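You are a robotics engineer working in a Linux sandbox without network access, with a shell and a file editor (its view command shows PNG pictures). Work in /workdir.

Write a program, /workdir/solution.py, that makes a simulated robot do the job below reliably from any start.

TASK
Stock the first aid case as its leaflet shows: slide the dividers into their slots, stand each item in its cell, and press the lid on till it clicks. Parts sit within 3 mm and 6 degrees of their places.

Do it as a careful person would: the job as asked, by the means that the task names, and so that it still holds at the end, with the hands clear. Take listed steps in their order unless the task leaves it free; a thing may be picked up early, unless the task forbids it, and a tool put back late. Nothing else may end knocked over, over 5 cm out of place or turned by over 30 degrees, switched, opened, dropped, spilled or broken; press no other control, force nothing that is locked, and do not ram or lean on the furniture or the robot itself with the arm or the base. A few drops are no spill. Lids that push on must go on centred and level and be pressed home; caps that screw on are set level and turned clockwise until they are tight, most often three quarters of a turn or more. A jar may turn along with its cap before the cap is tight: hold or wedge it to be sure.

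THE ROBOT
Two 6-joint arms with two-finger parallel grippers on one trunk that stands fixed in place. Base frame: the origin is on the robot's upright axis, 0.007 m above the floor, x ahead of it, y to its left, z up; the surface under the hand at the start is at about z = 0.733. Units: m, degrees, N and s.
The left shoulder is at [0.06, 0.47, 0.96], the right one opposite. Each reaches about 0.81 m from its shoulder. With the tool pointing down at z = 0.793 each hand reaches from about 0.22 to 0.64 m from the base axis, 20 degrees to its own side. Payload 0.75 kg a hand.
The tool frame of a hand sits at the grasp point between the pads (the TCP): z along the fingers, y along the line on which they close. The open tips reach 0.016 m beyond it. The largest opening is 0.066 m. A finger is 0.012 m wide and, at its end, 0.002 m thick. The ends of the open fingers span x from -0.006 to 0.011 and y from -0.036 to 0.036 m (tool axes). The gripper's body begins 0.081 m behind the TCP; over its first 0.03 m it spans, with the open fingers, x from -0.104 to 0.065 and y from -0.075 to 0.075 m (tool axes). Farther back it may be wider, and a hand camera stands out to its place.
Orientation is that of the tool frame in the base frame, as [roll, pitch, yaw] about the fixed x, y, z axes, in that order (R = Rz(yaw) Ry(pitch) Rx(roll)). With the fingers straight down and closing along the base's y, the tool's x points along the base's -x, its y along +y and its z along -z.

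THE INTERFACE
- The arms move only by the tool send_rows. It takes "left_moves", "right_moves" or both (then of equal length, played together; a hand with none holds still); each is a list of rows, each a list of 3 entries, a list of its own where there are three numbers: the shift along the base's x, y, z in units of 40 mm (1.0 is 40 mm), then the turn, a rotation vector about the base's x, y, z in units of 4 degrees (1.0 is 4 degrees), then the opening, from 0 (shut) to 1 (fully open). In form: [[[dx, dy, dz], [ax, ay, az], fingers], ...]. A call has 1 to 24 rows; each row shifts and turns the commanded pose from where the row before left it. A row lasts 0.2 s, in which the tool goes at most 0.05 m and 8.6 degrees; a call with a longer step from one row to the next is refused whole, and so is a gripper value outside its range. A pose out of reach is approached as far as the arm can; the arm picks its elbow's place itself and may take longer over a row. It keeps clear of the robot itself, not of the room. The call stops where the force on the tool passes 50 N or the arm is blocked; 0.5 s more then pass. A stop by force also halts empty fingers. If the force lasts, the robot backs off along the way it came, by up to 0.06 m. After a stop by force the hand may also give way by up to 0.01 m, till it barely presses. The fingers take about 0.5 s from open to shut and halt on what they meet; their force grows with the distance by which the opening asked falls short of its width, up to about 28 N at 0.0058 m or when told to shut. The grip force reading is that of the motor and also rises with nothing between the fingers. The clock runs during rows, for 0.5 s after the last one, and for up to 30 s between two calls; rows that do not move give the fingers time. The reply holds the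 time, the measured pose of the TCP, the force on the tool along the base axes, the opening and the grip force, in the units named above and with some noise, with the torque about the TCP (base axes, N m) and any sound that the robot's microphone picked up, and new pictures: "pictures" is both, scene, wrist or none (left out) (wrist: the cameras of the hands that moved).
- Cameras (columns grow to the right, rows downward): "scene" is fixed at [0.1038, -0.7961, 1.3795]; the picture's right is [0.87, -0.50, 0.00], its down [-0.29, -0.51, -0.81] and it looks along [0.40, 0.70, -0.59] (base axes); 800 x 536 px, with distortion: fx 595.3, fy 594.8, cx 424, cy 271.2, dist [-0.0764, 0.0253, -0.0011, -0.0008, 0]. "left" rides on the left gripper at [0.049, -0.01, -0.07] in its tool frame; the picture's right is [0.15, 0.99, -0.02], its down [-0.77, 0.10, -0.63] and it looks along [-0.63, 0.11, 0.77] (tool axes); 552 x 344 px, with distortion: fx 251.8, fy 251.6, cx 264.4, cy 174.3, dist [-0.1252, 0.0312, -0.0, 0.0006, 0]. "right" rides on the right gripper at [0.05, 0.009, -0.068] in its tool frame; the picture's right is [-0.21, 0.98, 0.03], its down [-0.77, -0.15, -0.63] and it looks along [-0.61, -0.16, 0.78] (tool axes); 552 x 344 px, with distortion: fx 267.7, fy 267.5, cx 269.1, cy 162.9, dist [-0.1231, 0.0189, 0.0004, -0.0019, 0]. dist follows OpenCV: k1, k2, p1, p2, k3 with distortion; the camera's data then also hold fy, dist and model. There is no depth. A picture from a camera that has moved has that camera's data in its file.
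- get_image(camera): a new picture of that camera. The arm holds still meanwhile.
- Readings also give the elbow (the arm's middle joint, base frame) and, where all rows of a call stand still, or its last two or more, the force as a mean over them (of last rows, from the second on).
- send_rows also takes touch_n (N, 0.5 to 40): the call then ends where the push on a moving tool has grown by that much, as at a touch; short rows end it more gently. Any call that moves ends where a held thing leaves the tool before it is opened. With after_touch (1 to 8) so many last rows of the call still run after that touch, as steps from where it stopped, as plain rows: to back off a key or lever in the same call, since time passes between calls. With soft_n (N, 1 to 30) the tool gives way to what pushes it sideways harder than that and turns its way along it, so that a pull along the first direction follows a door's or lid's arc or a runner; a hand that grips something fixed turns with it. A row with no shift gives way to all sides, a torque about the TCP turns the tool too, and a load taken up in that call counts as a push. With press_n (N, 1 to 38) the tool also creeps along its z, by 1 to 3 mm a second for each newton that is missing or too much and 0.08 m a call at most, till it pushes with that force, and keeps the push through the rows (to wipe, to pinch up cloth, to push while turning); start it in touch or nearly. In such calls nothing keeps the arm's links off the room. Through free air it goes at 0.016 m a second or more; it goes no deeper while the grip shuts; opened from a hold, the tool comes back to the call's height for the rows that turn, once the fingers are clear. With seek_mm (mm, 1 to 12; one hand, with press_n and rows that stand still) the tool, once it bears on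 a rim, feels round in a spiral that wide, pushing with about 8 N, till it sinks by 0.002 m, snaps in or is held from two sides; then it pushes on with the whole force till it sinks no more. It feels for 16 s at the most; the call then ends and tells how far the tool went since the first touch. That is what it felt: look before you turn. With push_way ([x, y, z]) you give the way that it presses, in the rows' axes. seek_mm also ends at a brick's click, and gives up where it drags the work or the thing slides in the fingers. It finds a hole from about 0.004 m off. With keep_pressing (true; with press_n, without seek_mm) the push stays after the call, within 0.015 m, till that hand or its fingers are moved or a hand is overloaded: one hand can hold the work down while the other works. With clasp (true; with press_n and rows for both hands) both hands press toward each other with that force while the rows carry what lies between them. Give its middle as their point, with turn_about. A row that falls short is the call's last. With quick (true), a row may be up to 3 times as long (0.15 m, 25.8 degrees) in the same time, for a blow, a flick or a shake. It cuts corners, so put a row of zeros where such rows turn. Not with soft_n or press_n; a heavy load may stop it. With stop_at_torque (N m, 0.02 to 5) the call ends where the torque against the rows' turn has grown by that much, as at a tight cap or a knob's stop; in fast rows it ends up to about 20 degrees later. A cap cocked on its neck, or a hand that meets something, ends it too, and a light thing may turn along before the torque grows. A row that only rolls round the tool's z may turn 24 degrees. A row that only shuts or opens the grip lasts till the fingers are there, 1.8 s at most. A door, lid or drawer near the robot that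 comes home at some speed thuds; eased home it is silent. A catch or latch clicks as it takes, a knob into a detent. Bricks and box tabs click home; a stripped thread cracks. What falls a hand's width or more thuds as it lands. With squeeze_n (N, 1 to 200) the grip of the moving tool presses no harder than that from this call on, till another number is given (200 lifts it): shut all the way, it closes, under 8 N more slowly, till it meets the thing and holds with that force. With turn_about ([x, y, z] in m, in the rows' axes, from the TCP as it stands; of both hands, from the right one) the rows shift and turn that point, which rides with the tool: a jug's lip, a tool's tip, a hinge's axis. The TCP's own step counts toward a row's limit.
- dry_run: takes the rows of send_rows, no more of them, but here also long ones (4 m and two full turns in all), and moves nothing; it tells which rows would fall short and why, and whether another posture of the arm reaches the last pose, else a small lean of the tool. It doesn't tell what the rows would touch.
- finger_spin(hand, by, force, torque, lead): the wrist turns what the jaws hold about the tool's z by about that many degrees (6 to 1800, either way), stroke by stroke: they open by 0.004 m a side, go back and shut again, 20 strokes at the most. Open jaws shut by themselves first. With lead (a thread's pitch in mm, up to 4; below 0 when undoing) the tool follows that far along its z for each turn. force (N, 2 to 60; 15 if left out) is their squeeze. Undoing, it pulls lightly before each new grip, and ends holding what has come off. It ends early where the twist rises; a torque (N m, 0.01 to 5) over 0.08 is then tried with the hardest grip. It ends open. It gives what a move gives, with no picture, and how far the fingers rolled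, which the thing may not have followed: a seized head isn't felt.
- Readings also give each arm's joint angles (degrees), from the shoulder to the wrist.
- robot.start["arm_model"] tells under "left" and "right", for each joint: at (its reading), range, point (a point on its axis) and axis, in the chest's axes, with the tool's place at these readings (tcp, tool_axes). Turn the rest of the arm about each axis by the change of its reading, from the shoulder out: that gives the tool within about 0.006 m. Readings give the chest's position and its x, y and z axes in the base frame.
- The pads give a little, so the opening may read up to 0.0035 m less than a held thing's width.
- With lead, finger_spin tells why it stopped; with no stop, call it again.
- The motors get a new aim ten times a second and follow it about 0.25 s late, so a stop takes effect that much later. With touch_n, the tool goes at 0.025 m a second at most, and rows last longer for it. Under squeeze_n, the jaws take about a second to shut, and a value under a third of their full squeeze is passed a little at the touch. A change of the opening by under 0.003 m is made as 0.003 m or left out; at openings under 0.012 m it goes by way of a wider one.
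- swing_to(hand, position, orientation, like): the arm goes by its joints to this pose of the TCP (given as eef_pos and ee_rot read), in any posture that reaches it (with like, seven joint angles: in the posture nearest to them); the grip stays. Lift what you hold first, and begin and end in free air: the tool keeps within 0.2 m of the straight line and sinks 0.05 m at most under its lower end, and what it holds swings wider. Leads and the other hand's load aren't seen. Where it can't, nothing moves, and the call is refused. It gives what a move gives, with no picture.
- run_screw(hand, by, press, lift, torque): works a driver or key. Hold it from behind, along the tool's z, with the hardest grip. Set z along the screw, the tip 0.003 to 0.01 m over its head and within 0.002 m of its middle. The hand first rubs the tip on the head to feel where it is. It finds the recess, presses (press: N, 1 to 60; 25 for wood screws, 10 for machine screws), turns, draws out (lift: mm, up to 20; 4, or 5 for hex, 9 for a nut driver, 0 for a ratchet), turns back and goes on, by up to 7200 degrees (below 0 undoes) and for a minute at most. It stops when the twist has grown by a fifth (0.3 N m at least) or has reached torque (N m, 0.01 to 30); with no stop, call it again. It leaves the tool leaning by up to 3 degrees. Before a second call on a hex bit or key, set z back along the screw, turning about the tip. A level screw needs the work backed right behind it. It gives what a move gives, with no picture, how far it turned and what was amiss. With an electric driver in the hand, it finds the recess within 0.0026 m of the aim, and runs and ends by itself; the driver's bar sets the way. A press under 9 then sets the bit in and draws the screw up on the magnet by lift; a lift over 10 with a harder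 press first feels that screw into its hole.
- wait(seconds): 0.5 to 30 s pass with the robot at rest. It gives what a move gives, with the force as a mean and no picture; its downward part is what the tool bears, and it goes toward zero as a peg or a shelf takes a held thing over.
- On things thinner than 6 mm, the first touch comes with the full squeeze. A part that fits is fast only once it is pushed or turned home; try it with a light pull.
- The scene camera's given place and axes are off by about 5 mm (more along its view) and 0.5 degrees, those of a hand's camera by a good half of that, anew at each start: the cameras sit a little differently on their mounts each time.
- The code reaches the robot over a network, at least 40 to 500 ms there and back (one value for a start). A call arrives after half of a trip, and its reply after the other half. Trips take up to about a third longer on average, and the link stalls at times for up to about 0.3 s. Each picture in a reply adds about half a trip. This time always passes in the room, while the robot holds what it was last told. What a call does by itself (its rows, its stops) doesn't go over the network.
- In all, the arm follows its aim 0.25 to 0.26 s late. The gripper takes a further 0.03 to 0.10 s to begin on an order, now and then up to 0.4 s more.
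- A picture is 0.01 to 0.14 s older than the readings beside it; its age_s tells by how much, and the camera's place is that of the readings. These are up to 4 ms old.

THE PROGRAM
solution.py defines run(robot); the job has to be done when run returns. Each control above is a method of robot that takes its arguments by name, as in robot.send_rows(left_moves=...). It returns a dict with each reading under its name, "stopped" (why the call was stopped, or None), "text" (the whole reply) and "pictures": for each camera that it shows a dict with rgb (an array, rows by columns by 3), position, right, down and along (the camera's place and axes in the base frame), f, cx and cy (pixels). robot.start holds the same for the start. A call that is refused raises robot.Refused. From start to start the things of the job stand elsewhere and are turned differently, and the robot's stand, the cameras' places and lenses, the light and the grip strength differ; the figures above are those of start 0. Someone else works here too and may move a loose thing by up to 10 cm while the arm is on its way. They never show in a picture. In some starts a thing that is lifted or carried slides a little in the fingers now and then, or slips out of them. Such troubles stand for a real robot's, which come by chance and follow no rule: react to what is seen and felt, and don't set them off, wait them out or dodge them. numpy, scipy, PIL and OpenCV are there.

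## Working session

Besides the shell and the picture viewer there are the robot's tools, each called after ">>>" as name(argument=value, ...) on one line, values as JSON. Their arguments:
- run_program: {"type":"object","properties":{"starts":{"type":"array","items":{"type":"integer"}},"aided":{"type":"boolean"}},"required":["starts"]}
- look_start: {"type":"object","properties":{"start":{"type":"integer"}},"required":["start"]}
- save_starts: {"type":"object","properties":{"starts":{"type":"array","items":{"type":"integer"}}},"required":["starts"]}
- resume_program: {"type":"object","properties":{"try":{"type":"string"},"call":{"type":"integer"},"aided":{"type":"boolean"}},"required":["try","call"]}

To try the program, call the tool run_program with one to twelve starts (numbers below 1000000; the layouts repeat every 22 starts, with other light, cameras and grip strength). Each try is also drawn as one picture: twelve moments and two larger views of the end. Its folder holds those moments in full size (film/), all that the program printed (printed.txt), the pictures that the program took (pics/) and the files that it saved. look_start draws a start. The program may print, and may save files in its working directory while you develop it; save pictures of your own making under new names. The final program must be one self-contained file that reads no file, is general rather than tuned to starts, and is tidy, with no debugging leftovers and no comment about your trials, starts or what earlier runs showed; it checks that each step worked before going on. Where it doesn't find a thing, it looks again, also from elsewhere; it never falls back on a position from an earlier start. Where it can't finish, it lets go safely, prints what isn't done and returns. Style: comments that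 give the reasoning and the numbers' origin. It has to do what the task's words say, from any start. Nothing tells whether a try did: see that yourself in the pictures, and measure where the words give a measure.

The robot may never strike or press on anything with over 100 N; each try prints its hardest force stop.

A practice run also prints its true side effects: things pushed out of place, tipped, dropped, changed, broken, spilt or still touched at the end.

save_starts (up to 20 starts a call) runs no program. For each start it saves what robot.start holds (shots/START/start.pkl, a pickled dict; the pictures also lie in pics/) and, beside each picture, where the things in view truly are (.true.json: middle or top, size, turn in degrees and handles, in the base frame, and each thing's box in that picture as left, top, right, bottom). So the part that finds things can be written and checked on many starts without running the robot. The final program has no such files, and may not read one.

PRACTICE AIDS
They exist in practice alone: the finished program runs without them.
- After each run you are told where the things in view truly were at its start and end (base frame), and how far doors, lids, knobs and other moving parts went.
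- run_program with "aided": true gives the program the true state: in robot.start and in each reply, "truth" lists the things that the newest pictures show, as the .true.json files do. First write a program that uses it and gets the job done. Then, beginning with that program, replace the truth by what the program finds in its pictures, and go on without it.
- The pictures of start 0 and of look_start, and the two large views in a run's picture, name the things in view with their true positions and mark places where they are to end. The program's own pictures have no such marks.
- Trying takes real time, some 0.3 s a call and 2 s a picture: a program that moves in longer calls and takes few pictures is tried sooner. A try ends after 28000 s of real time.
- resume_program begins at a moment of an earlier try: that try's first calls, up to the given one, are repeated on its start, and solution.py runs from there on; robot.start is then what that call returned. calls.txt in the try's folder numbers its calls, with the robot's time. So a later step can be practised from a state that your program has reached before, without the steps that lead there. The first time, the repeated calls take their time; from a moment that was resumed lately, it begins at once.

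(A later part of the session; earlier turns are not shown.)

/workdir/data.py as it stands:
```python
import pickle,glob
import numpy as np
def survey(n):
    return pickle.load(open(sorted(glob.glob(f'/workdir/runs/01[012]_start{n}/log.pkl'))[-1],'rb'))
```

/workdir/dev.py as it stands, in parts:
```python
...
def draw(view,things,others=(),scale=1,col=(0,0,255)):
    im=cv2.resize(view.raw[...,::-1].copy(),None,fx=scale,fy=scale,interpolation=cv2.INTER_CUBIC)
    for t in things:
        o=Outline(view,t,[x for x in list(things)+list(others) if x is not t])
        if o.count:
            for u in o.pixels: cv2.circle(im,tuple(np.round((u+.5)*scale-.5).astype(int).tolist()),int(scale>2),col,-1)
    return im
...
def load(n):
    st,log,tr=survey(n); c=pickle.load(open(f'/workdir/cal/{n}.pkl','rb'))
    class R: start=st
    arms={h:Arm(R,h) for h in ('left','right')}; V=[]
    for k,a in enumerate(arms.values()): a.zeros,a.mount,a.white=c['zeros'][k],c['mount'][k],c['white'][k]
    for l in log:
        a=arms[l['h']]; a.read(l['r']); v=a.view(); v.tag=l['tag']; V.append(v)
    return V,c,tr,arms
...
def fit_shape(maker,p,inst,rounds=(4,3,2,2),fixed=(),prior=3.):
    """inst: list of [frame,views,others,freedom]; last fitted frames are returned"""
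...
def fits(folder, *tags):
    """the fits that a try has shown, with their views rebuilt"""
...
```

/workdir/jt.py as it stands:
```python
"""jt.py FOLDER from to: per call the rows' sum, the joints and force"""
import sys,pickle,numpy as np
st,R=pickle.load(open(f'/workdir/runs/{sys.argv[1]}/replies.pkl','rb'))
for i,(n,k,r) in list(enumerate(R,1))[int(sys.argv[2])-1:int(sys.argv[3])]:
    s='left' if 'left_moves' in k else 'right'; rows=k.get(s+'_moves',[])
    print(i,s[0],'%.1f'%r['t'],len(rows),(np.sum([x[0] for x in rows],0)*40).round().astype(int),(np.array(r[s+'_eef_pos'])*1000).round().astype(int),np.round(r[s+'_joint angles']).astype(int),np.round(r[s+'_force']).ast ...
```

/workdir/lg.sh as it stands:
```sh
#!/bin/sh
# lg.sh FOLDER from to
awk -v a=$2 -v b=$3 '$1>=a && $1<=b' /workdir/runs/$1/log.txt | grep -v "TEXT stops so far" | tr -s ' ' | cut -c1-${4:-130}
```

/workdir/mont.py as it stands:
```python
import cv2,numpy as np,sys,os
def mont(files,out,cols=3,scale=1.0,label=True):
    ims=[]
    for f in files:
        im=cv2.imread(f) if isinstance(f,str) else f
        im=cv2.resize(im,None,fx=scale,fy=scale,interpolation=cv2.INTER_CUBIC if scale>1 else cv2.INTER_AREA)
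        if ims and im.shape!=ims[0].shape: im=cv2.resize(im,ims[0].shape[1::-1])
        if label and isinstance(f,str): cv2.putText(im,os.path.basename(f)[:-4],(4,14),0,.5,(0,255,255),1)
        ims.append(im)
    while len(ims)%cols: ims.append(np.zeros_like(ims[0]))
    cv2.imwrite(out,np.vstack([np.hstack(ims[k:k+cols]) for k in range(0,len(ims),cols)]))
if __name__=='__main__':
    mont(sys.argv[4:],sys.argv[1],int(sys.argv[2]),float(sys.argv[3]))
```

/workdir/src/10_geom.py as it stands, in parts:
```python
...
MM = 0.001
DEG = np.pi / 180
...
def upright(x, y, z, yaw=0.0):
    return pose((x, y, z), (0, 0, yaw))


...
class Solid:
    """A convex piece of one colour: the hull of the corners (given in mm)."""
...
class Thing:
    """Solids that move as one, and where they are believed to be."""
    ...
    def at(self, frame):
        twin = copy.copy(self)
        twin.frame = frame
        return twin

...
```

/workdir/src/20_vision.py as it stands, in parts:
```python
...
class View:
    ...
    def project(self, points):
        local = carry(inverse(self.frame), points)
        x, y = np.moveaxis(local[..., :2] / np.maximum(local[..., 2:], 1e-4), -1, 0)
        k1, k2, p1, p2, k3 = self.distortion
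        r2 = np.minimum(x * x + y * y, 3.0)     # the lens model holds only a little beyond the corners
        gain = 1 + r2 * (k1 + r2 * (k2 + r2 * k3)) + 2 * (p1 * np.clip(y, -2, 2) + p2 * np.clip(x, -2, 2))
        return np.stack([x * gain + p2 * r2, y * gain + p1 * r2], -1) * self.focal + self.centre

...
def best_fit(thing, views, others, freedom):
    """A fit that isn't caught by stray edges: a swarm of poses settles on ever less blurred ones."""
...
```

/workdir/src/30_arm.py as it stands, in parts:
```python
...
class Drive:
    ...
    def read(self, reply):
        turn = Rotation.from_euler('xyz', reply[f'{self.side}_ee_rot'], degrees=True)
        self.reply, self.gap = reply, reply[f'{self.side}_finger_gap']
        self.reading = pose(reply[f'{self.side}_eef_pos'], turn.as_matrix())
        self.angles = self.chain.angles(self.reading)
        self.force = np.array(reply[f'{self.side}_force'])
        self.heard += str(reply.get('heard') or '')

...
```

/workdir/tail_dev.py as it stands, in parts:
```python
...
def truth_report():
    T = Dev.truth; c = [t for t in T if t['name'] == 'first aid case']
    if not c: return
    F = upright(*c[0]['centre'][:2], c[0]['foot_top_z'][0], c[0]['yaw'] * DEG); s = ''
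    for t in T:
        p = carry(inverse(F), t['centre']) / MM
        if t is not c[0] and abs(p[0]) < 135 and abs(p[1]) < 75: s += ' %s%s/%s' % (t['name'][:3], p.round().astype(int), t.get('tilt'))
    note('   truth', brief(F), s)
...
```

```bash
cd /workdir; python3 sm.py 024 | cut -c1-150 | head -90; python3 ev.py 024 | cut -c1-900
```

```text
== 024_start1
  24 LAG 10 [1.9 -0.9 -11.1 -0.2 1.3 0. ] [6.5 42.6 40.4 -28.4 114.9 -27.2] | 
  237 SEAT iodine bottle [-3.3 -1.9 0.3 0.4 0.1 0.2] s0.64 c0.92 | iodine bo l c0.5 L0
  238 SEAT iodine bottle [-2.8 -1.7 -0.4 0.3 -0.1 0.6] s0.62 c0.91 | iodine bo l c0.5 L0
  239 SEAT iodine bottle [-2.7 -1.8 -0.6 0.2 -0.2 0.2] s0.63 c0.91 | iodine bo l c0.5 L0
  239 UNSEATED iodine bottle | iodine bo l c0.5 L0
  300 in hand [-2.6 -0.3 0.5 -0.6 7.3 -0.3 | alcohol w l c2.1 L30
  305 fit held s0.32 c0.20 n220 | alcohol w l c2.1 L30
  382 in hand [21.7 0.3 -1.1 0.5 -31.6 -0.  | gauze pad l c0.7 L10
  385 in hand [13.1 -0.7 8.7 -0.8 -9.6 -0.1 | gauze pad l c0.7 L10
  385 CASE NOT SEEN | gauze pad l c0.7 L10
  387 surprise 28.7 | gauze pad l c0.7 L10
  417 MISHAP the gauze pad box cannot be put in as it is held | gauze pad l c0.7 L10
  417 SET DOWN (577.3 402.3 746.4 y10.4 t0.4) | gauze pad l c0.7 L10
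  439 SEAT gauze pad box [-2.7 0.7 -0.1 -0. -0.5 0.1] s0.88 c0.70 | gauze pad l c0.5 L5
  440 SEAT gauze pad box [-3.1 0.3 0.3 -0.2 0.1 0.4] s0.91 c0.67 | gauze pad l c0.5 L5
  441 SEAT gauze pad box [-3. 0.3 0.2 -0.2 0.1 0.4] s0.91 c0.65 | gauze pad l c0.5 L5
  441 UNSEATED gauze pad box | gauze pad l c0.5 L5
  479 SEAT eye wash bottle [0.8 -3.4 -0. 0.3 0.5 -0.1] s0.61 c0.91 | elastic b l c0.7 L10
  480 SEAT eye wash bottle [0.7 -3.3 -0.6 -0.3 0.4 -0.2] s0.58 c0.94 | elastic b l c0.7 L10
  481 SEAT eye wash bottle [0.5 -3.3 -0.5 -0.4 0.9 -0.4] s0.56 c0.94 | elastic b l c0.7 L10
  481 UNSEATED alcohol wipe box | elastic b l c0.7 L10
  481 UNSEATED eye wash bottle | elastic b l c0.7 L10
  520 SEAT elastic bandage [-1.3 2.6 -0.3 -0.7 0. -1.2] s0.62 c0.80 | eye wash  l c0.7 L0
  521 UNSEATED elastic bandage | eye wash  l c0.7 L0
  540 SEAT elastic bandage [-0.9 3.7 0.2 -1. -1.2 3. ] s0.58 c0.79 | elastic b r c1.2 L10
  541 SEAT elastic bandage [-1.1 3.5 -0. -1.1 -1.9 3.9] s0.60 c0.80 | elastic b r c1.2 L10
  542 SEAT elastic bandage [-1.2 3.3 -0. -1.1 -1.8 7. ] s0.59 c0.80 | elastic b r c1.2 L10
  542 UNSEATED elastic bandage | elastic b r c1.2 L10
  566 UNSEATED burn gel jar | elastic b r c1.2 L10
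  585 SEAT elastic bandage [-3.1 1.2 -0.1 -0.5 -0.5 0.4] s0.65 c0.81 | burn gel  l c0.7 L0
  586 SEAT elastic bandage [-3.6 1. 0. 0.9 -0.1 1.2] s0.62 c0.83 | burn gel  l c0.7 L0
  587 SEAT elastic bandage [-2.9 1. -0.9 -0.5 -1. 1.4] s0.58 c0.82 | burn gel  l c0.7 L0
  587 UNSEATED alcohol wipe box | burn gel  l c0.7 L0
  587 UNSEATED elastic bandage | burn gel  l c0.7 L0
  631 SEAT elastic bandage [-2.9 1.9 -0.4 0.4 -0.3 0.3] s0.60 c0.83 | elastic b r c1.2 L10
  632 SEAT elastic bandage [-3.8 2.5 -0.5 -0. -0.9 0.9] s0.61 c0.83 | elastic b r c1.2 L10
  633 SEAT elastic bandage [-3.6 3.6 0. -0.3 0.9 -3.1] s0.53 c0.78 | elastic b r c1.2 L10
  633 UNSEATED elastic bandage | elastic b r c1.2 L10
  642 fit held s0.48 c0.84 n175 | elastic b r c1.2 L10
  654 SEAT elastic bandage [-2.6 -1.3 0.2 0.3 -2. 0.3] s0.55 c0.81 | elastic b r c1.2 L10
  678 STOPPED stopped in row 8 (right hand): the force on the tool passed its limit at 50 N (the readings are from after the stop); the commanded pose
  678 SHORT [-24.1 -27.9 -97.7] [50.3 65. 40.7 21.1 40.8 129.4] | lid r c3.5 L36
  681 in hand [3.4 -1.5 7.3 -0.4 -2.7 -0.1 | lid r c3.5 L36
  702 TEXT heard: snap | lid r c3.5 L36
== 024_start70
  247 SEAT cotton ball jar [-3.7 -1.2 0.2 -0.5 0.6 0.4] s0.64 c0.91 | cotton ba l c0.9 L10
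  248 SEAT cotton ball jar [-3.6 -1. 0. -0.8 1.5 0.6] s0.71 c0.90 | cotton ba l c0.9 L10
  249 SEAT cotton ball jar [-3.7 -1.2 0. -1.1 1.3 0.7] s0.69 c0.90 | cotton ba l c0.9 L10
  249 UNSEATED cotton ball jar | cotton ba l c0.9 L10
  288 SEAT cold spray can [-3. -0.1 -1. 0.2 0.2 -0.5] s0.71 c0.92 | cold spra l c1.8 L25
  289 SEAT cold spray can [-2.7 -0.1 -1.3 0.1 0.1 -0.2] s0.73 c0.91 | cold spra l c1.8 L25
  290 SEAT cold spray can [-2.7 -0. -1.3 0.3 0.2 -0.3] s0.76 c0.92 | cold spra l c1.8 L25
  290 UNSEATED cold spray can | cold spra l c1.8 L25
  298 STOPPED stopped in row 6 (left hand): the held thing left the tool; the commanded pose is now the measured one | cold spra l c2.1 L25
  298 SHORT [3.7 -5.5 23.3] [-45.4 63. 39.7 -3.6 51.5 13.4] | cold spra l c2.1 L25
  301 MISHAP the cold spray can has slipped from the fingers | cold spra l c2.1 L25
  303 SEARCH ['cold spray can'] [510.5 0.1 895.5] | cold spra l c2.1 L25
  331 in hand [-2.3 -0.1 0.6 -0.1 7.2 -0.1 | alcohol w l c2.8 L35
  336 fit held s0.38 c0.10 n217 | alcohol w l c2.8 L35
  336 in hand [-1.3 0.1 -4.6 0.1 1.7 0.1 | alcohol w l c2.8 L35
  414 SEAT gauze pad box [-2.6 -2. 1.1 0.2 0.5 0.5] s0.86 c0.68 | gauze pad l c1.5 L20
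  416 UNSEATED gauze pad box | gauze pad l c1.5 L20
  427 CASE NOT SEEN | gauze pad r c1.2 L0
  431 CASE NOT SEEN | gauze pad r c1.2 L0
  462 in hand [-2.4 0.6 -3.5 -0.4 5.5 -0.9 | elastic b l c2.7 L30
  465 in hand [-12.8 0.9 -4.3 0.5 23.6 2.6 | elastic b l c2.7 L30
  465 MISHAP the elastic bandage cannot be put in as it is held | elastic b l c2.7 L30
  465 SET DOWN (431.9 429.2 748.9 y-28.6 t0.1) | elastic b l c2.7 L30
  467 fit held s0.43 c0.80 n156 | elastic b l c2.7 L30
  472 fit before s0.43 c0.70 n148 | elastic b l c2.7 L30
  474 fit before s0.38 c0.81 n85 | elastic b l c2.7 L30
  474 MISHAP the elastic bandage is not where it was | elastic b l c2.7 L30
  476 SEARCH ['elastic bandage'] [441.8 422.7 861.2] | elastic b l c2.7 L30
  480 fit before s0.49 c0.76 n84 | elastic b l c2.7 L30
  482 fit before s0.46 c0.77 n114 | elastic b l c2.7 L30
  490 in hand [14.3 0.6 -4.2 0.9 -29.7 -0.1 | elastic b l c2.7 L30
  490 MISHAP the elastic bandage cannot be put in as it is held | elastic b l c2.7 L30
  490 SET DOWN (440.7 424.3 745.9 y-47.8 t0.1) | elastic b l c2.7 L30
  492 fit held s0.44 c0.91 n143 | elastic b l c2.7 L30
  499 fit before s0.43 c0.88 n84 | elastic b l c2.7 L30
  505 in hand [12. 2.4 -6.4 4.3 -26.8 0.6 | elastic b l c2.7 L30
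  505 MISHAP the elastic bandage cannot be put in as it is held | elastic b l c2.7 L30
  505 SET DOWN (438.7 429.2 748.0 y-48.2 t0.3) | elastic b l c2.7 L30
  507 fit held s0.41 c0.89 n139 | elastic b l c2.7 L30
  514 fit before s0.44 c0.85 n112 | elastic b l c2.7 L30
  521 in hand [-2.2 2.3 -1.6 0.9 13.2 2.4 | elastic b l c2.7 L30
  521 MISHAP the elastic bandage cannot be put in as it is held | elastic b l c2.7 L30
  521 SET DOWN (435.1 432.5 748.7 y41.4 t0.6) | elastic b l c2.7 L30
  530 fit before s0.38 c0.76 n227 | elastic b l c2.7 L35
024_start1 82 case divider slides [4,1,3]; 235 iodine bottl slides [4,-1,2]; 353 bandage stri slides [-2,0,-4]; 383 gauze pad bo slides [-9,0,-3]; 383 case divider [501,6,772]->[340,150,772] t0; 383 case divider [422,67,772]->[395,99,779] t3; 383 case divider [564,44,772]->[406,185,772] t0; 383 first aid ca [464,79,762]->[419,125,762] t0; 384 case divider [395,99,779]->[394,101,772] t2; 395 first aid ca [415,122,762]->[431,115,762] t0; 396 first aid ca [431,115,762]->[445,105,762] t0; 397 first aid ca [445,105,762]->[452,100,762] t0; 408 first aid ca [453,100,762]->[446,99,762] t0; 410 first aid ca [443,98,762]->[450,90,762] t0
024_start70 170 case divider slides [-1,1,-7]; 170 case divider slides [-1,1,-7]; 243 case divider slides [3,1,4]; 244 case divider slides [-2,1,-3]; 255 cotton ball  slides [-3,2,-4]; 402 gauze pad bo slides [-2,2,-3]; 424 gauze pad bo slides [1,1,-4]; 465 elastic band [477,-54,887]->[456,-36,877] tNone; 470 elastic band [434,433,785]->[445,427,777] tNone; 489 elastic band [446,425,819]->[457,39,887] tNone; 490 elastic band [457,39,887]->[456,-73,876] tNone; 495 elastic band [451,422,784]->[443,433,777] tNone; 504 elastic band [445,431,817]->[453,20,886] tNone; 505 elastic band [453,20,886]->[457,-74,872] tNone
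```

```bash
cd /workdir && cat > tk.py <<'E'
"""tk.py FOLDER name a b: a thing's true pose in the case (or base) per call, with gap, tool z and force"""
import sys,pickle,numpy as np
st,R=pickle.load(open(f'/workdir/runs/{sys.argv[1]}/replies.pkl','rb'))
for i in range(int(sys.argv[3]),int(sys.argv[4])+1):
    _,k,r=R[i-1]; s='left' if 'left_moves' in k else 'right'; T=r.get('truth') or []; c=[t for t in T if t['name']=='first aid case']; o=''
    for t in T:
        if sys.argv[2] in t['name']:
            p=np.array(t['centre'])*1000; y=t.get('yaw',0)
            if c and t is not c[0] and np.linalg.norm(p/1000-c[0]['centre'])<.2:
                a=np.radians((c[0]['yaw']+135)%180-135); d=p-np.array(c[0]['centre'])*1000; p=np.array([d[0]*np.cos(a)+d[1]*np.sin(a),d[1]*np.cos(a)-d[0]*np.sin(a),d[2]+18]); y=(y-c[0]['yaw']+90)%180-90
            if sys.argv[2]!='divider' or np.linalg.norm(np.subtract(t['centre'],r[s+'_eef_pos']))<.03: o+=' %s t%s y%.0f'%(p.round().astype(int).tolist(),t.get('tilt'),y)
    print(i,s[0],'n%d'%len(k[s+'_moves']),'g%.0f/%.0f'%(r[s+'_finger_gap']*1000,k[s+'_moves'][-1][2]*66),(np.array(r[s+'_eef_pos'])*1000).round().astype(int).tolist(),'F',np.round(r[s+'_force']).astype(int).tolist(),o)
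E
python3 tk.py 024_start1 iodine 229 237 | tr -d ,; ./lg.sh 024_start1 228 234 | grep -E "truth|hand"; python3 tk.py 024_start1 gauze 378 385 | tr -d ,
```

```text
229 l n6 g37/0 [468 120 884] F [3 -3 3]  [-26 35 121] t0 y-21
230 l n3 g37/0 [469 121 881] F [2 -1 4]  [-25 36 118] t0 y-21
231 l n5 g37/0 [468 121 858] F [1 -1 4]  [-26 35 95] t0 y-21
232 l n5 g37/0 [468 121 839] F [1 0 3]  [-26 35 76] t1 y-21
233 l n5 g37/0 [468 121 819] F [-1 1 3]  [-26 35 56] t1 y-21
234 l n4 g37/0 [469 120 806] F [1 -1 4]  [-25 35 43] t1 y-21
235 l n1 g50/50 [468 120 806] F [2 -1 4]  [-28 34 41] t0 y-18
236 l n7 g50/50 [467 120 843] F [0 -1 -6]  [-28 34 41] t0 y-18
237 l n7 g66/66 [419 129 891] F [6 -6 -2]  [-28 34 41] t0 y-18
228 in hand [-0.1 -0.6 -0.5 -0.1 0.2 -0.1]
229 in hand [-0. -0. -0.1 0. 0.1 0.3]
229 truth iodine bottle [-25.5 34.7 121. ] tilt 0 yaw -21 mine [-25.5 34.8 120.6] tilt 0.1 yaw 0.1
233 in hand [-0. 0. 0.1 0. -0. -0.1]
233 truth iodine bottle [-26.1 35.5 56. ] tilt 1 yaw -21 mine [-26.2 34.9 55.6] tilt 0.3 yaw -0.0
378 l n12 g43/0 [468 30 885] F [2 -2 4]  [36 -36 115] t0 y0
379 l n3 g43/0 [468 30 881] F [2 -2 5]  [35 -36 111] t0 y0
380 l n5 g43/0 [469 31 859] F [2 -3 3]  [36 -34 89] t1 y0
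381 l n5 g43/0 [470 30 840] F [3 -2 4]  [38 -35 69] t1 y0
382 l n5 g43/0 [469 29 819] F [-2 1 3]  [37 -36 49] t1 y0
383 l n22 g43/0 [423 76 817] F [11 -11 0]  [34 -34 49] t4 y2
384 l n12 g43/0 [412 90 907] F [-8 8 -3]  [20 -32 140] t9 y3
385 l n7 g43/0 [437 140 898] F [-3 3 -2]  [5 22 131] t9 y4
```

```bash
cd /workdir && cat > rel.py <<'E'
"""rel.py RUN..: shifts of items at release, in the tool's level axes"""
import sys,pickle,glob,numpy as np
from scipy.spatial.transform import Rotation
for f in (f for a in sys.argv[1:] for f in sorted(glob.glob(f'/workdir/runs/{a}*/replies.pkl'))):
    st,R=pickle.load(open(f,'rb')); o=[]
    for i in range(2,len(R)-2):
        k,r=R[i][1:]; s='left' if 'left_moves' in k else 'right'; p=R[i-1]
        if k[s+'_moves'][-1][2]>0 and s+'_moves' in p[1] and p[1][s+'_moves'][-1][2]<k[s+'_moves'][-1][2] and len(k[s+'_moves'])==1:
            for t in p[2].get('truth') or []:
                if np.linalg.norm(np.subtract(t['centre'],r[s+'_eef_pos']))<.04 and 'case' not in t['name']:
                    n=[[u for u in R[j][2]['truth'] if u['name']==t['name']] for j in (i,i+2)]
                    if not all(n): continue
                    M=Rotation.from_euler('xyz',r[s+'_ee_rot'],degrees=True).as_matrix(); y=M[:,1]*[1,1,0]; A=np.array([np.cross(y,[0,0,-1]),y,[0,0,1]])
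                    d=[np.round(A@np.subtract(u[0]['centre'],t['centre'])*1000).astype(int).tolist() for u in n]
                    o.append(('%d%s%s%s'%(i+1,t['name'][:3],d[0],d[1] if np.abs(np.subtract(*d)).max()>1 else '')).replace(' ',''))
    print(f.split('/')[-2],*o)
E
python3 rel.py 022 024; python3 mont.py v/a.png 2 .66 runs/024_start1/d382_*held* runs/024_start1/d305_*held* runs/024_start70/d462_*held* runs/024_start70/d465_*held* | tail -1
```

```text
022_start1 250exa[-1,1,-3] 266iod[3,-1,-3] 342eye[1,1,-1] 358bur[0,0,0] 375ban[0,1,-4] 393gau[0,0,-1] 409ela[0,0,-4]
022_start12
022_start60 196exa[0,0,-4] 212iod[0,0,-5]
022_start61 210exa[0,0,-4] 226iod[0,0,-2] 299eye[0,0,-3] 316bur[1,-1,-2] 334ban[0,1,-2] 350gau[0,1,-3] 366ela[0,0,-3]
022_start62
022_start63 209exa[1,0,-2] 225iod[2,-1,-2] 298eye[0,0,-2] 314bur[-1,0,-2] 330ban[0,0,-2]
022_start64 217exa[1,0,-2] 233iod[-1,1,-3] 301eye[1,0,-4] 317bur[-1,0,-3] 334ban[0,0,-3] 350gau[-1,-1,-3]
022_start69 217exa[0,0,-5] 233iod[1,-2,-4]
024_start1 218exa[-1,1,-4] 235iod[4,-2,-2] 255iod[0,0,0] 326eye[0,0,-2] 346bur[-1,1,-2] 367ban[1,1,-1] 421gau[-7,-3,-38] 437gau[0,0,-3] 456gau[0,0,0] 476ela[0,0,-1] 516eye[0,0,0] 538ela[0,1,1] 560ela[0,0,-1] 582bur[0,1,0] 582ban[0,0,0] 627ela[2,3,1] 652ela[0,1,-1]
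024_start70 209exa[0,0,-1] 226iod[2,-1,-3] 359eye[-1,1,-4] 377bur[0,0,-4] 395ban[0,0,-4] 412gau[-1,-1,-4] 444gau[0,0,-2] 470ela[-12,1,-8] 495ela[14,1,-7] 510ela[12,-2,-7] 527ela[-3,-1,1]
```

View /workdir/v/a.png

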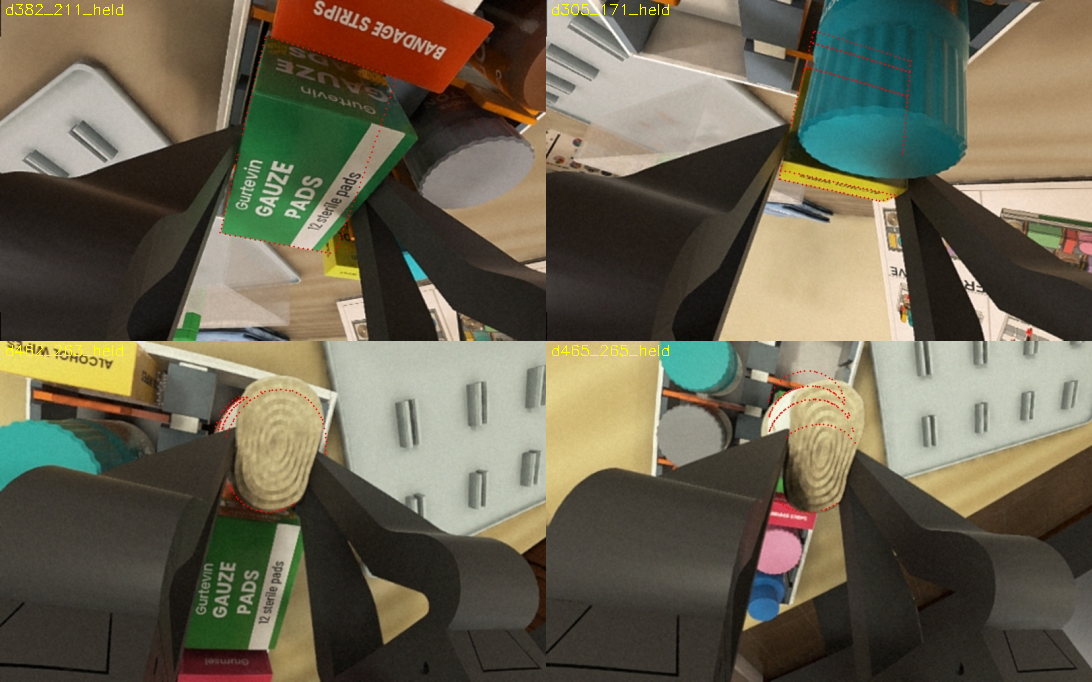

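```bash
cd /workdir && export OMP_NUM_THREADS=1 OPENBLAS_NUM_THREADS=1
grep -h -E "truth elastic|take elastic|gap" runs/024_start1/log.txt runs/024_start70/log.txt| grep -A1 -E "elastic" | grep -v "^--" | tr -s ' ' | sed 's/truth elastic bandage//; s/tilt None yaw [-0-9]*//; s/elastic bandage//; s/(.*cost/c/;s/yaw.*//' | head -36 | cut -c1-90
cat > t_band.py <<'E'
from dev import *
def maker(wt,lt,wf,lf,wl,ll,h):
    def ring(l,w,z): 
        a=(np.arange(32)+.5)*np.pi/16; return [(np.sign(np.cos(t))*(l-w)/2+w/2*np.cos(t),w/2*np.sin(t),z) for t in a]
    return Thing('b',[Solid('beige',ring(lt,wt,h)+ring(lt,wt,34.8)),Solid('label',ring(ll,wl,20.3)+ring(ll,wl,34.8)),Solid('beige',ring(lf,wf,0)+ring(lf,wf,20.3))])
ims=[]
for tag in ('held','after'):
  for fo in [f.split('/')[1] for f in sorted(glob.glob('runs/02[2-4]*/fits.pkl'))]:
    F=[f for f in fits(fo,tag) if 'elastic' in f.name][:1]
    if not F or F[0].support<.35: continue
    f=F[0]; print(fo,tag,f.call,'gap %.1f'%(f.views[0].gap/MM),end=' ')
    w=30 if tag=='held' else 35
    fr=np.diag([2*MM,2*MM,.5*MM,1*DEG,1*DEG,5*DEG]); p=dict(wt=w,lt=45,wf=38,lf=43,wl=41,ll=43,h=55)
    g=max((best_fit(maker(**p).at(f.guess@upright(0,0,0,y*DEG)),f.views,f.others,fr) for y in (range(0,180,15) if tag=='after' else [0])),key=lambda f:f.merit).thing.frame
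    p,cur=fit_shape(maker,p,[[g,f.views,f.others,fr]],fixed=('h',))
    v=f.views[0]; t=maker(**p).at(cur[0]); c=v.project(t.middle)*2; r=.09*250/np.linalg.norm(v.eye-t.middle)
    ims.append(cv2.resize(cv2.getRectSubPix(draw(v,[t],f.others,2),(int(2*r),)*2,tuple(map(float,c))),(240,240)))
ims+=[ims[0]*0]*(-len(ims)%4); cv2.imwrite('v/a.png',np.vstack([np.hstack(ims[i:i+4]) for i in range(0,len(ims),4)]))
E
python3 t_band.py 2>&1 | tr -d "'," | cut -c1-135| tail -12
```

```text
458 take  left c 0.7 tip [ 0. 0. 37.] axis [ 17.4 0. -98.5]
465 gap 23.9 1.5
468  [100. -37. 112.]  mine [ 98.8 -35. 112.2] tilt 0.2 
472  [101. -37. 48.]  mine [ 99.7 -34.9 49.7] tilt 1.0 
478  [101. -36. 33.]  mine [100.3 -33.9 33.6] tilt 0.4 
479  [101. -36. 33.]  mine [ 99.5 -33.2 33.3] tilt 0.6 
489 gap 44.5 4.1
519  [101. -35. 33.]  mine [ 99.3 -33. 33.4] tilt 0.6 
520  [101. -35. 33.]  mine [ 98.7 -32.5 33.2] tilt 0.7 
521  [101. -35. 33.]  mine [ 99.2 -32.9 33.1] tilt 0.6 
521 take  right c 1.2 tip [ 0. 0. 37.] axis [ 17.4 0. -98.5]
529 gap 28.6 1.1
532  [ 99. -36. 110.]  mine [ 99.9 -35.3 113.7] tilt 0.6 
536  [ 99. -34. 44.]  mine [100.9 -34.1 49.2] tilt 1.0 
540  [ 98.6 -33.3 32. ]  mine [ 99.1 -31.4 33.7] tilt 1.6 
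541  [ 98.6 -33.3 32. ]  mine [ 98.9 -31.6 33.5] tilt 2.3 
542  [ 98.6 -33.3 32. ]  mine [ 98.8 -31.8 33.5] tilt 2.1 
542 take  right c 1.2 tip [ 0. 0. 37.] axis [ 17.4 0. -98.5]
548 gap 25.6 0.8
551  [ 99.6 -36.3 112. ]  mine [100.3 -34.1 112.9] tilt 0.1 
555  [ 99.6 -36.3 47. ]  mine [100.2 -35. 49.5] tilt 1.3 
562  [ 98.6 -36.3 33. ]  mine [ 98.7 -34.5 33.7] tilt 1.5 
564  [ 98.6 -36.3 33. ]  mine [ 98.6 -34.5 33.4] tilt 0.4 
572 gap 41.4 4.4
585  [ 98.6 -36.3 33. ]  mine [ 96.9 -33.9 33.4] tilt 0.7 
586  [ 98.6 -36.3 33. ]  mine [ 96.4 -34.1 33.5] tilt 1.0 
587  [ 98.6 -36.3 33. ]  mine [ 97.1 -34.1 32.6] tilt 1.1 
594 gap 44.0 6.0
609 take  right c 1.2 tip [ 0. 0. 37.] axis [ 17.4 0. -98.5]
615 gap 25.5 1.4
618  [ 98.6 -35.3 110. ]  mine [100.6 -34.8 115.9] tilt 1.9 
622  [ 97.6 -34.3 42. ]  mine [ 98.9 -34.3 47.4] tilt 1.3 
629  [ 99.3 -34.6 32. ]  mine [ 99.3 -33.7 33.3] tilt 0.3 
631  [ 99.3 -34.6 32. ]  mine [ 97.1 -33.2 33.1] tilt 0.5 
632  [ 99.3 -34.6 32. ]  mine [ 96.2 -32.6 33. ] tilt 0.9 
633  [ 99.3 -34.6 32. ]  mine [ 96.4 -31.5 33.5] tilt 0.9 
022_start1 held 402 gap 26.0 1 support 0.52 {wt: 30.28 lt: 43.78 wf: 40.89 lf: 44.83 wl: 40.32 ll: 44.82 h: 55} [0.72 0.96 0.63 0.95 0.
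022_start61 held 359 gap 26.2 1 support 0.54 {wt: 28.04 lt: 43.7 wf: 38.0 lf: 43.0 wl: 38.39 ll: 43.64 h: 55} [0.28 0.39 3.   3.   1.28
024_start1 held 467 gap 23.9 1 support 0.45 {wt: 28.3 lt: 44.72 wf: 41.36 lf: 42.13 wl: 40.74 ll: 43.28 h: 55} [0.72 0.68 0.96 0.85 0.5
024_start70 held 457 gap 24.1 1 support 0.29 {wt: 28.58 lt: 44.97 wf: 38.0 lf: 43.0 wl: 39.63 ll: 43.93 h: 55} [0.42 0.37 3.   3.   1.1
022_start1 after 411 gap 65.9 1 support 0.49 {wt: 30.66 lt: 45.38 wf: 38.0 lf: 43.0 wl: 42.15 ll: 41.41 h: 55} [0.34 0.96 3.   3.   1.2
022_start61 after 369 gap 65.9 1 support 0.31 {wt: 34.51 lt: 41.95 wf: 38.0 lf: 43.0 wl: 41.08 ll: 43.26 h: 55} [1.16 0.63 3.   3.   2.
023_start64 after 363 gap 66.0 1 support 0.81 {wt: 33.42 lt: 42.56 wf: 38.0 lf: 43.0 wl: 38.68 ll: 42.74 h: 55} [0.39 0.24 3.   3.   3.
024_start1 after 478 gap 65.9 1 support 0.50 {wt: 33.9 lt: 44.82 wf: 39.55 lf: 43.32 wl: 41.51 ll: 43.44 h: 55} [0.78 0.63 2.79 1.85 0.
```

```bash
cd /workdir && ./lg.sh 024_start70 427 431 | grep -E "fit case"; ./lg.sh 024_start1 479 587 | grep -E "SEAT (alco|burn)" | cut -c1-90| head -12; python3 tk.py 024_start70 spray 293 301 | tr -d ,;  ./lg.sh 024_start70 290 297 | grep -E "shift|gap|feel"; ./lg.sh 024_start1 657 679 | grep -E "take|lid \[|press|rest|hand"; ./lg.sh 024_start1 683 706 | grep -E "lid \[|press|rest|heard"|tail -12
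```

```text
427 fit case (429.1 13.4 745.9 y-38.5 t0.5) s0.75 c1.00 n71
429 fit case (429.1 13.1 746.7 y-38.3 t0.1) s0.81 c0.96 n351
431 fit case (428.9 13.6 746.1 y-38.5 t0.4) s0.76 c1.00 n76
479 SEAT alcohol wipe box [ 2.3 -1. -0.1 -0.4 0.1 0.2] s0.87 c0.99
479 SEAT burn gel jar [ 0.9 -2. -0.1 0.2 -0.2 0.1] s0.78 c0.97
480 SEAT alcohol wipe box [ 2.1 -1.4 0.3 -0.3 0.1 -0.1] s0.90 c0.97
481 SEAT alcohol wipe box [ 2.3 -1. -0. -0.1 0. 0.2] s0.90 c0.97
500 SEAT alcohol wipe box [ 1.6 1.6 -0.3 0. 0.6 -0.8] s0.91 c1.00
519 SEAT burn gel jar [ 0.8 -1.9 -0.4 -0.3 -0.2 -0.1] s0.81 c0.97
519 SEAT alcohol wipe box [ 1.6 1.4 0. -0.4 0.2 -0.6] s0.86 c0.97
564 SEAT burn gel jar [ 0.9 -2.1 -0. -0.1 0.2 -0.5] s0.76 c0.97
564 SEAT alcohol wipe box [ 1.7 2. 0.1 -0.4 0.2 -0.4] s0.84 c0.98
565 SEAT burn gel jar [ 0.9 -2.1 -0.3 -0.2 0.1 0.3] s0.78 c0.97
565 SEAT alcohol wipe box [ 1.7 1.7 0.3 -0.6 -0. -0.8] s0.88 c0.96
566 SEAT burn gel jar [ 0.9 -2.1 -0.3 -0.4 -0.1 0.4] s0.78 c0.95
293 l n4 g51/51 [509 -3 849] F [0 0 3] 
294 l n7 g51/51 [508 -3 811] F [-1 0 4] 
295 l n7 g51/51 [511 -3 812] F [1 -2 3] 
296 l n1 g39/0 [511 -3 810] F [-1 2 4] 
297 l n1 g39/0 [511 -3 810] F [-1 2 4] 
298 l n6 g24/0 [511 -2 853] F [-1 0 0] 
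299 l n1 g10/0 [511 -2 853] F [-2 2 0] 
300 l n1 g0/0 [511 -2 853] F [-2 1 0] 
301 l n1 g0/0 [511 -2 853] F [-1 3 0] 
291 shift [-0.2 0.9 0.2 -0.1 -0.3 -0.8]
293 shift [ 0.6 -1. -0.3 -0.1 0.2 -0.4]
294 feel [-2. -0.1 -0.4 0.4 0. -0.3]
297 gap 39.3 7.0
665 in hand [ 1.3 -1.2 3.4 -0.7 0.3 0.3]
666 in hand [-0.2 0.6 -0.5 0.3 -0.1 -0. ]
668 lid [ 1.8 -0.3 31. 0. -0.5 0.1] [1.2 2.6 1. ]
669 lid [ 4. 0.6 16.8 -3. 1.4 0.1] [-4.1 -5.3 0.5]
670 lid [ 1.2 2.6 9.6 -3. 2. -0.4] [-10.7 -12.6 3.8]
671 lid [-0.4 3.2 9.6 -3.1 2.1 -0.7] [-5.8 -8.8 3.2]
672 lid [-1.6 9.9 4.3 -0.2 1.6 -2.1] [6.8 5. 5.8]
673 lid [-1.1 9.5 4.3 -0.1 1.4 -1.9] [-0.5 -1.2 5.9]
674 press 12 [-4. -5.5 10. ] [454.1 84.2 854.4]
675 press 22 [ -9.6 -10.2 22.3] [454.2 84.2 854.3]
676 press 30 [15. 16. 27.2] [454.4 83.8 852.4]
677 press 36 [-6.3 -8. 31.8] [454.4 83.8 852.3]
678 STOPPED stopped in row 8 (right hand): the force on the tool passed its limit at 50 N (the readings are from after the stop); 
679 rest [-2.2 9.8 -0.6 -0.4 2.6 -1. ] [ 7.2 8.5 -1.4]
689 rest [ 0.3 6.1 7.3 -0.2 1.1 -1.3] [3. 0.9 9.6]
694 lid [ 1.9 -0.2 33.6 -0. -0.2 0. ] [-1.8 -3.5 1.4]
695 lid [ 2.1 2.8 24.4 -2.6 1.8 -0. ] [-6.1 -6.9 0.5]
696 lid [ 2.1 3.6 10.6 -2.4 1.8 0.2] [-2.1 -1.6 4.2]
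697 lid [ 1.1 2.8 10. -2.3 1.7 0.2] [-12.3 -12.6 2.4]
698 lid [-0.6 1.6 3. 0.5 0.3 0.2] [6.4 3.1 7.3]
699 lid [-1.1 1.8 3. 0.5 0.6 0.1] [6.1 5.4 9. ]
700 press 12 [-6.5 -7.9 -0.1] [448.7 86.5 846.7]
701 press 22 [-2.7 -2. 21.6] [448.1 85.6 845.3]
702 TEXT heard: snap
702 press 30 [ 1.8 3.2 28.6] [448.2 85.1 844.4]
703 rest [-0.9 2. 1.9 0.3 1.3 -0.3] [ 1.5 1.1 -3.1]
```

```bash
cd /workdir && ./lg.sh 024_start1 654 680 | grep -E "take|feel|gap|shift|near|held"; python3 jt.py 024_start1 668 679 | cut -c1-140; python3 tk.py 024_start1 "first" 666 680 | tr -d ,; python3 tk.py 024_start70 divider 168 171 | tr -d ,
```

```text
656 take lid right (652.4 -200.2 743.2 y-87.8 t0.0) cost 3.5 tip [-6.9 1.7 70.3] axis [-57.4 14.2 -80.7]
658 shift [-0.8 0.5 4.2 -0.1 -0.1 -0.2]
660 shift [-0.2 -0.5 -0.2 -0.2 0. 0.1]
661 feel [-0.2 0.1 1.5 0. 0. 0.1]
663 gap 16.2 32.8
665 fit held (440.0 28.5 847.7 y-91.4 t1.2) s0.72 c0.98 n123
666 fit held (444.8 89.1 830.2 y-91.8 t0.3) s0.75 c0.99 n126
666 fit near (445.1 89.1 745.3 y-92.0 t0.1) s0.65 c0.99 n110
668 feel [-0.3 -1. -2.9 -0.5 0. 0.1]
669 feel [-2.1 -1. -4.3 -0.2 -0. 0.1]
670 feel [-0.1 0.8 3.5 0.4 0. -0.4]
671 feel [ 4.5 -1.9 4.5 0.5 0.1 -0.7]
672 feel [10.8 -1.9 6.2 1.6 0.1 -2.1]
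673 feel [ 9.4 -1.2 8.2 1.4 0. -1.9]
668 r 1633.8 6 [  0  -1 -45] [448  84 882] [ 51  51   0  50  18  46 131] [1 3 1] 16.1 
669 r 1635.7 6 [  7  -5 -13] [453  79 868] [ 50  52   0  51  24  45 127] [-4 -5  0] 16.1 
670 r 1637.4 5 [ 2  3 -9] [455  80 861] [ 49  53   0  51  25  44 126] [-11 -13   4] 16.0 
671 r 1638.9 4 [-7  5 -2] [456  82 861] [ 49  54   0  50  25  44 127] [-6 -9  3] 16.0 
672 r 1640.8 6 [ -5   0 -12] [458  84 856] [ 50  53   0  52  21  40 130] [7 5 6] 16.7 
673 r 1642.5 5 [ 0 -2 -3] [458  83 856] [ 50  53   0  52  20  41 130] [ 0 -1  6] 16.7 
674 r 1644.0 4 [ 8 -6 -6] [458  83 855] [ 50  53   0  52  20  40 130] [-4 -6 10] 16.7 
675 r 1646.5 9 [ -6  -9 -30] [458  83 855] [ 50  53   0  52  21  41 130] [-10 -10  22] 16.7 
676 r 1648.8 8 [-12  -6 -24] [458  83 853] [ 50  53   0  52  21  40 130] [15 16 27] 16.4 
677 r 1650.1 3 [ 5 -1 -5] [458  83 853] [ 50  53   0  52  21  40 130] [-6 -8 32] 16.2 
678 r 1652.5 8 [ -9  -9 -25] [458  82 850] [ 50  54   0  52  21  41 129] [-4 -5  1] 15.3 
679 r 1653.6 2 [2 2 9] [459  83 850] [ 50  54   0  53  24  39 126] [ 7  8 -1] 15.1 
666 r n8 g16/0 [448 85 909] F [2 3 2]  [448 90 762] t0 y-92
667 r n3 g16/0 [447 84 904] F [16 21 -3]  [448 90 762] t0 y-92
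668 r n6 g16/0 [448 84 882] F [1 3 1]  [448 90 762] t0 y-92
669 r n6 g16/0 [453 79 868] F [-4 -5 0]  [448 90 762] t0 y-92
670 r n5 g16/0 [455 80 861] F [-11 -13 4]  [448 90 762] t0 y-92
671 r n4 g16/0 [456 82 861] F [-6 -9 3]  [448 90 762] t0 y-92
672 r n6 g17/0 [458 84 856] F [7 5 6]  [448 90 762] t0 y-92
673 r n5 g17/0 [458 83 856] F [0 -1 6]  [448 90 762] t0 y-92
674 r n4 g17/0 [458 83 855] F [-4 -6 10]  [448 90 762] t0 y-92
675 r n9 g17/0 [458 83 855] F [-10 -10 22]  [448 90 762] t0 y-92
676 r n8 g16/0 [458 83 853] F [15 16 27]  [447 90 762] t0 y-92
677 r n3 g16/0 [458 83 853] F [-6 -8 32]  [447 90 762] t0 y-92
678 r n8 g15/0 [458 82 850] F [-4 -5 1]  [447 89 762] t0 y-92
679 r n2 g15/0 [459 83 850] F [7 8 -1]  [448 90 762] t0 y-92
680 r n10 g15/0 [450 85 906] F [4 6 -9]  [448 90 762] t0 y-92
168 r n14 g2/0 [415 -4 811] F [-11 -14 1]  [0 -36 41] t1 y0
169 r n4 g2/0 [415 -5 798] F [-6 -9 7]  [0 -36 28] t1 y0
170 r n1 g14/14 [415 -5 790] F [5 7 2]  [0 -36 28] t1 y0 [-25 -36 28] t0 y0
171 r n7 g14/14 [415 -5 830] F [1 0 -7] 
```

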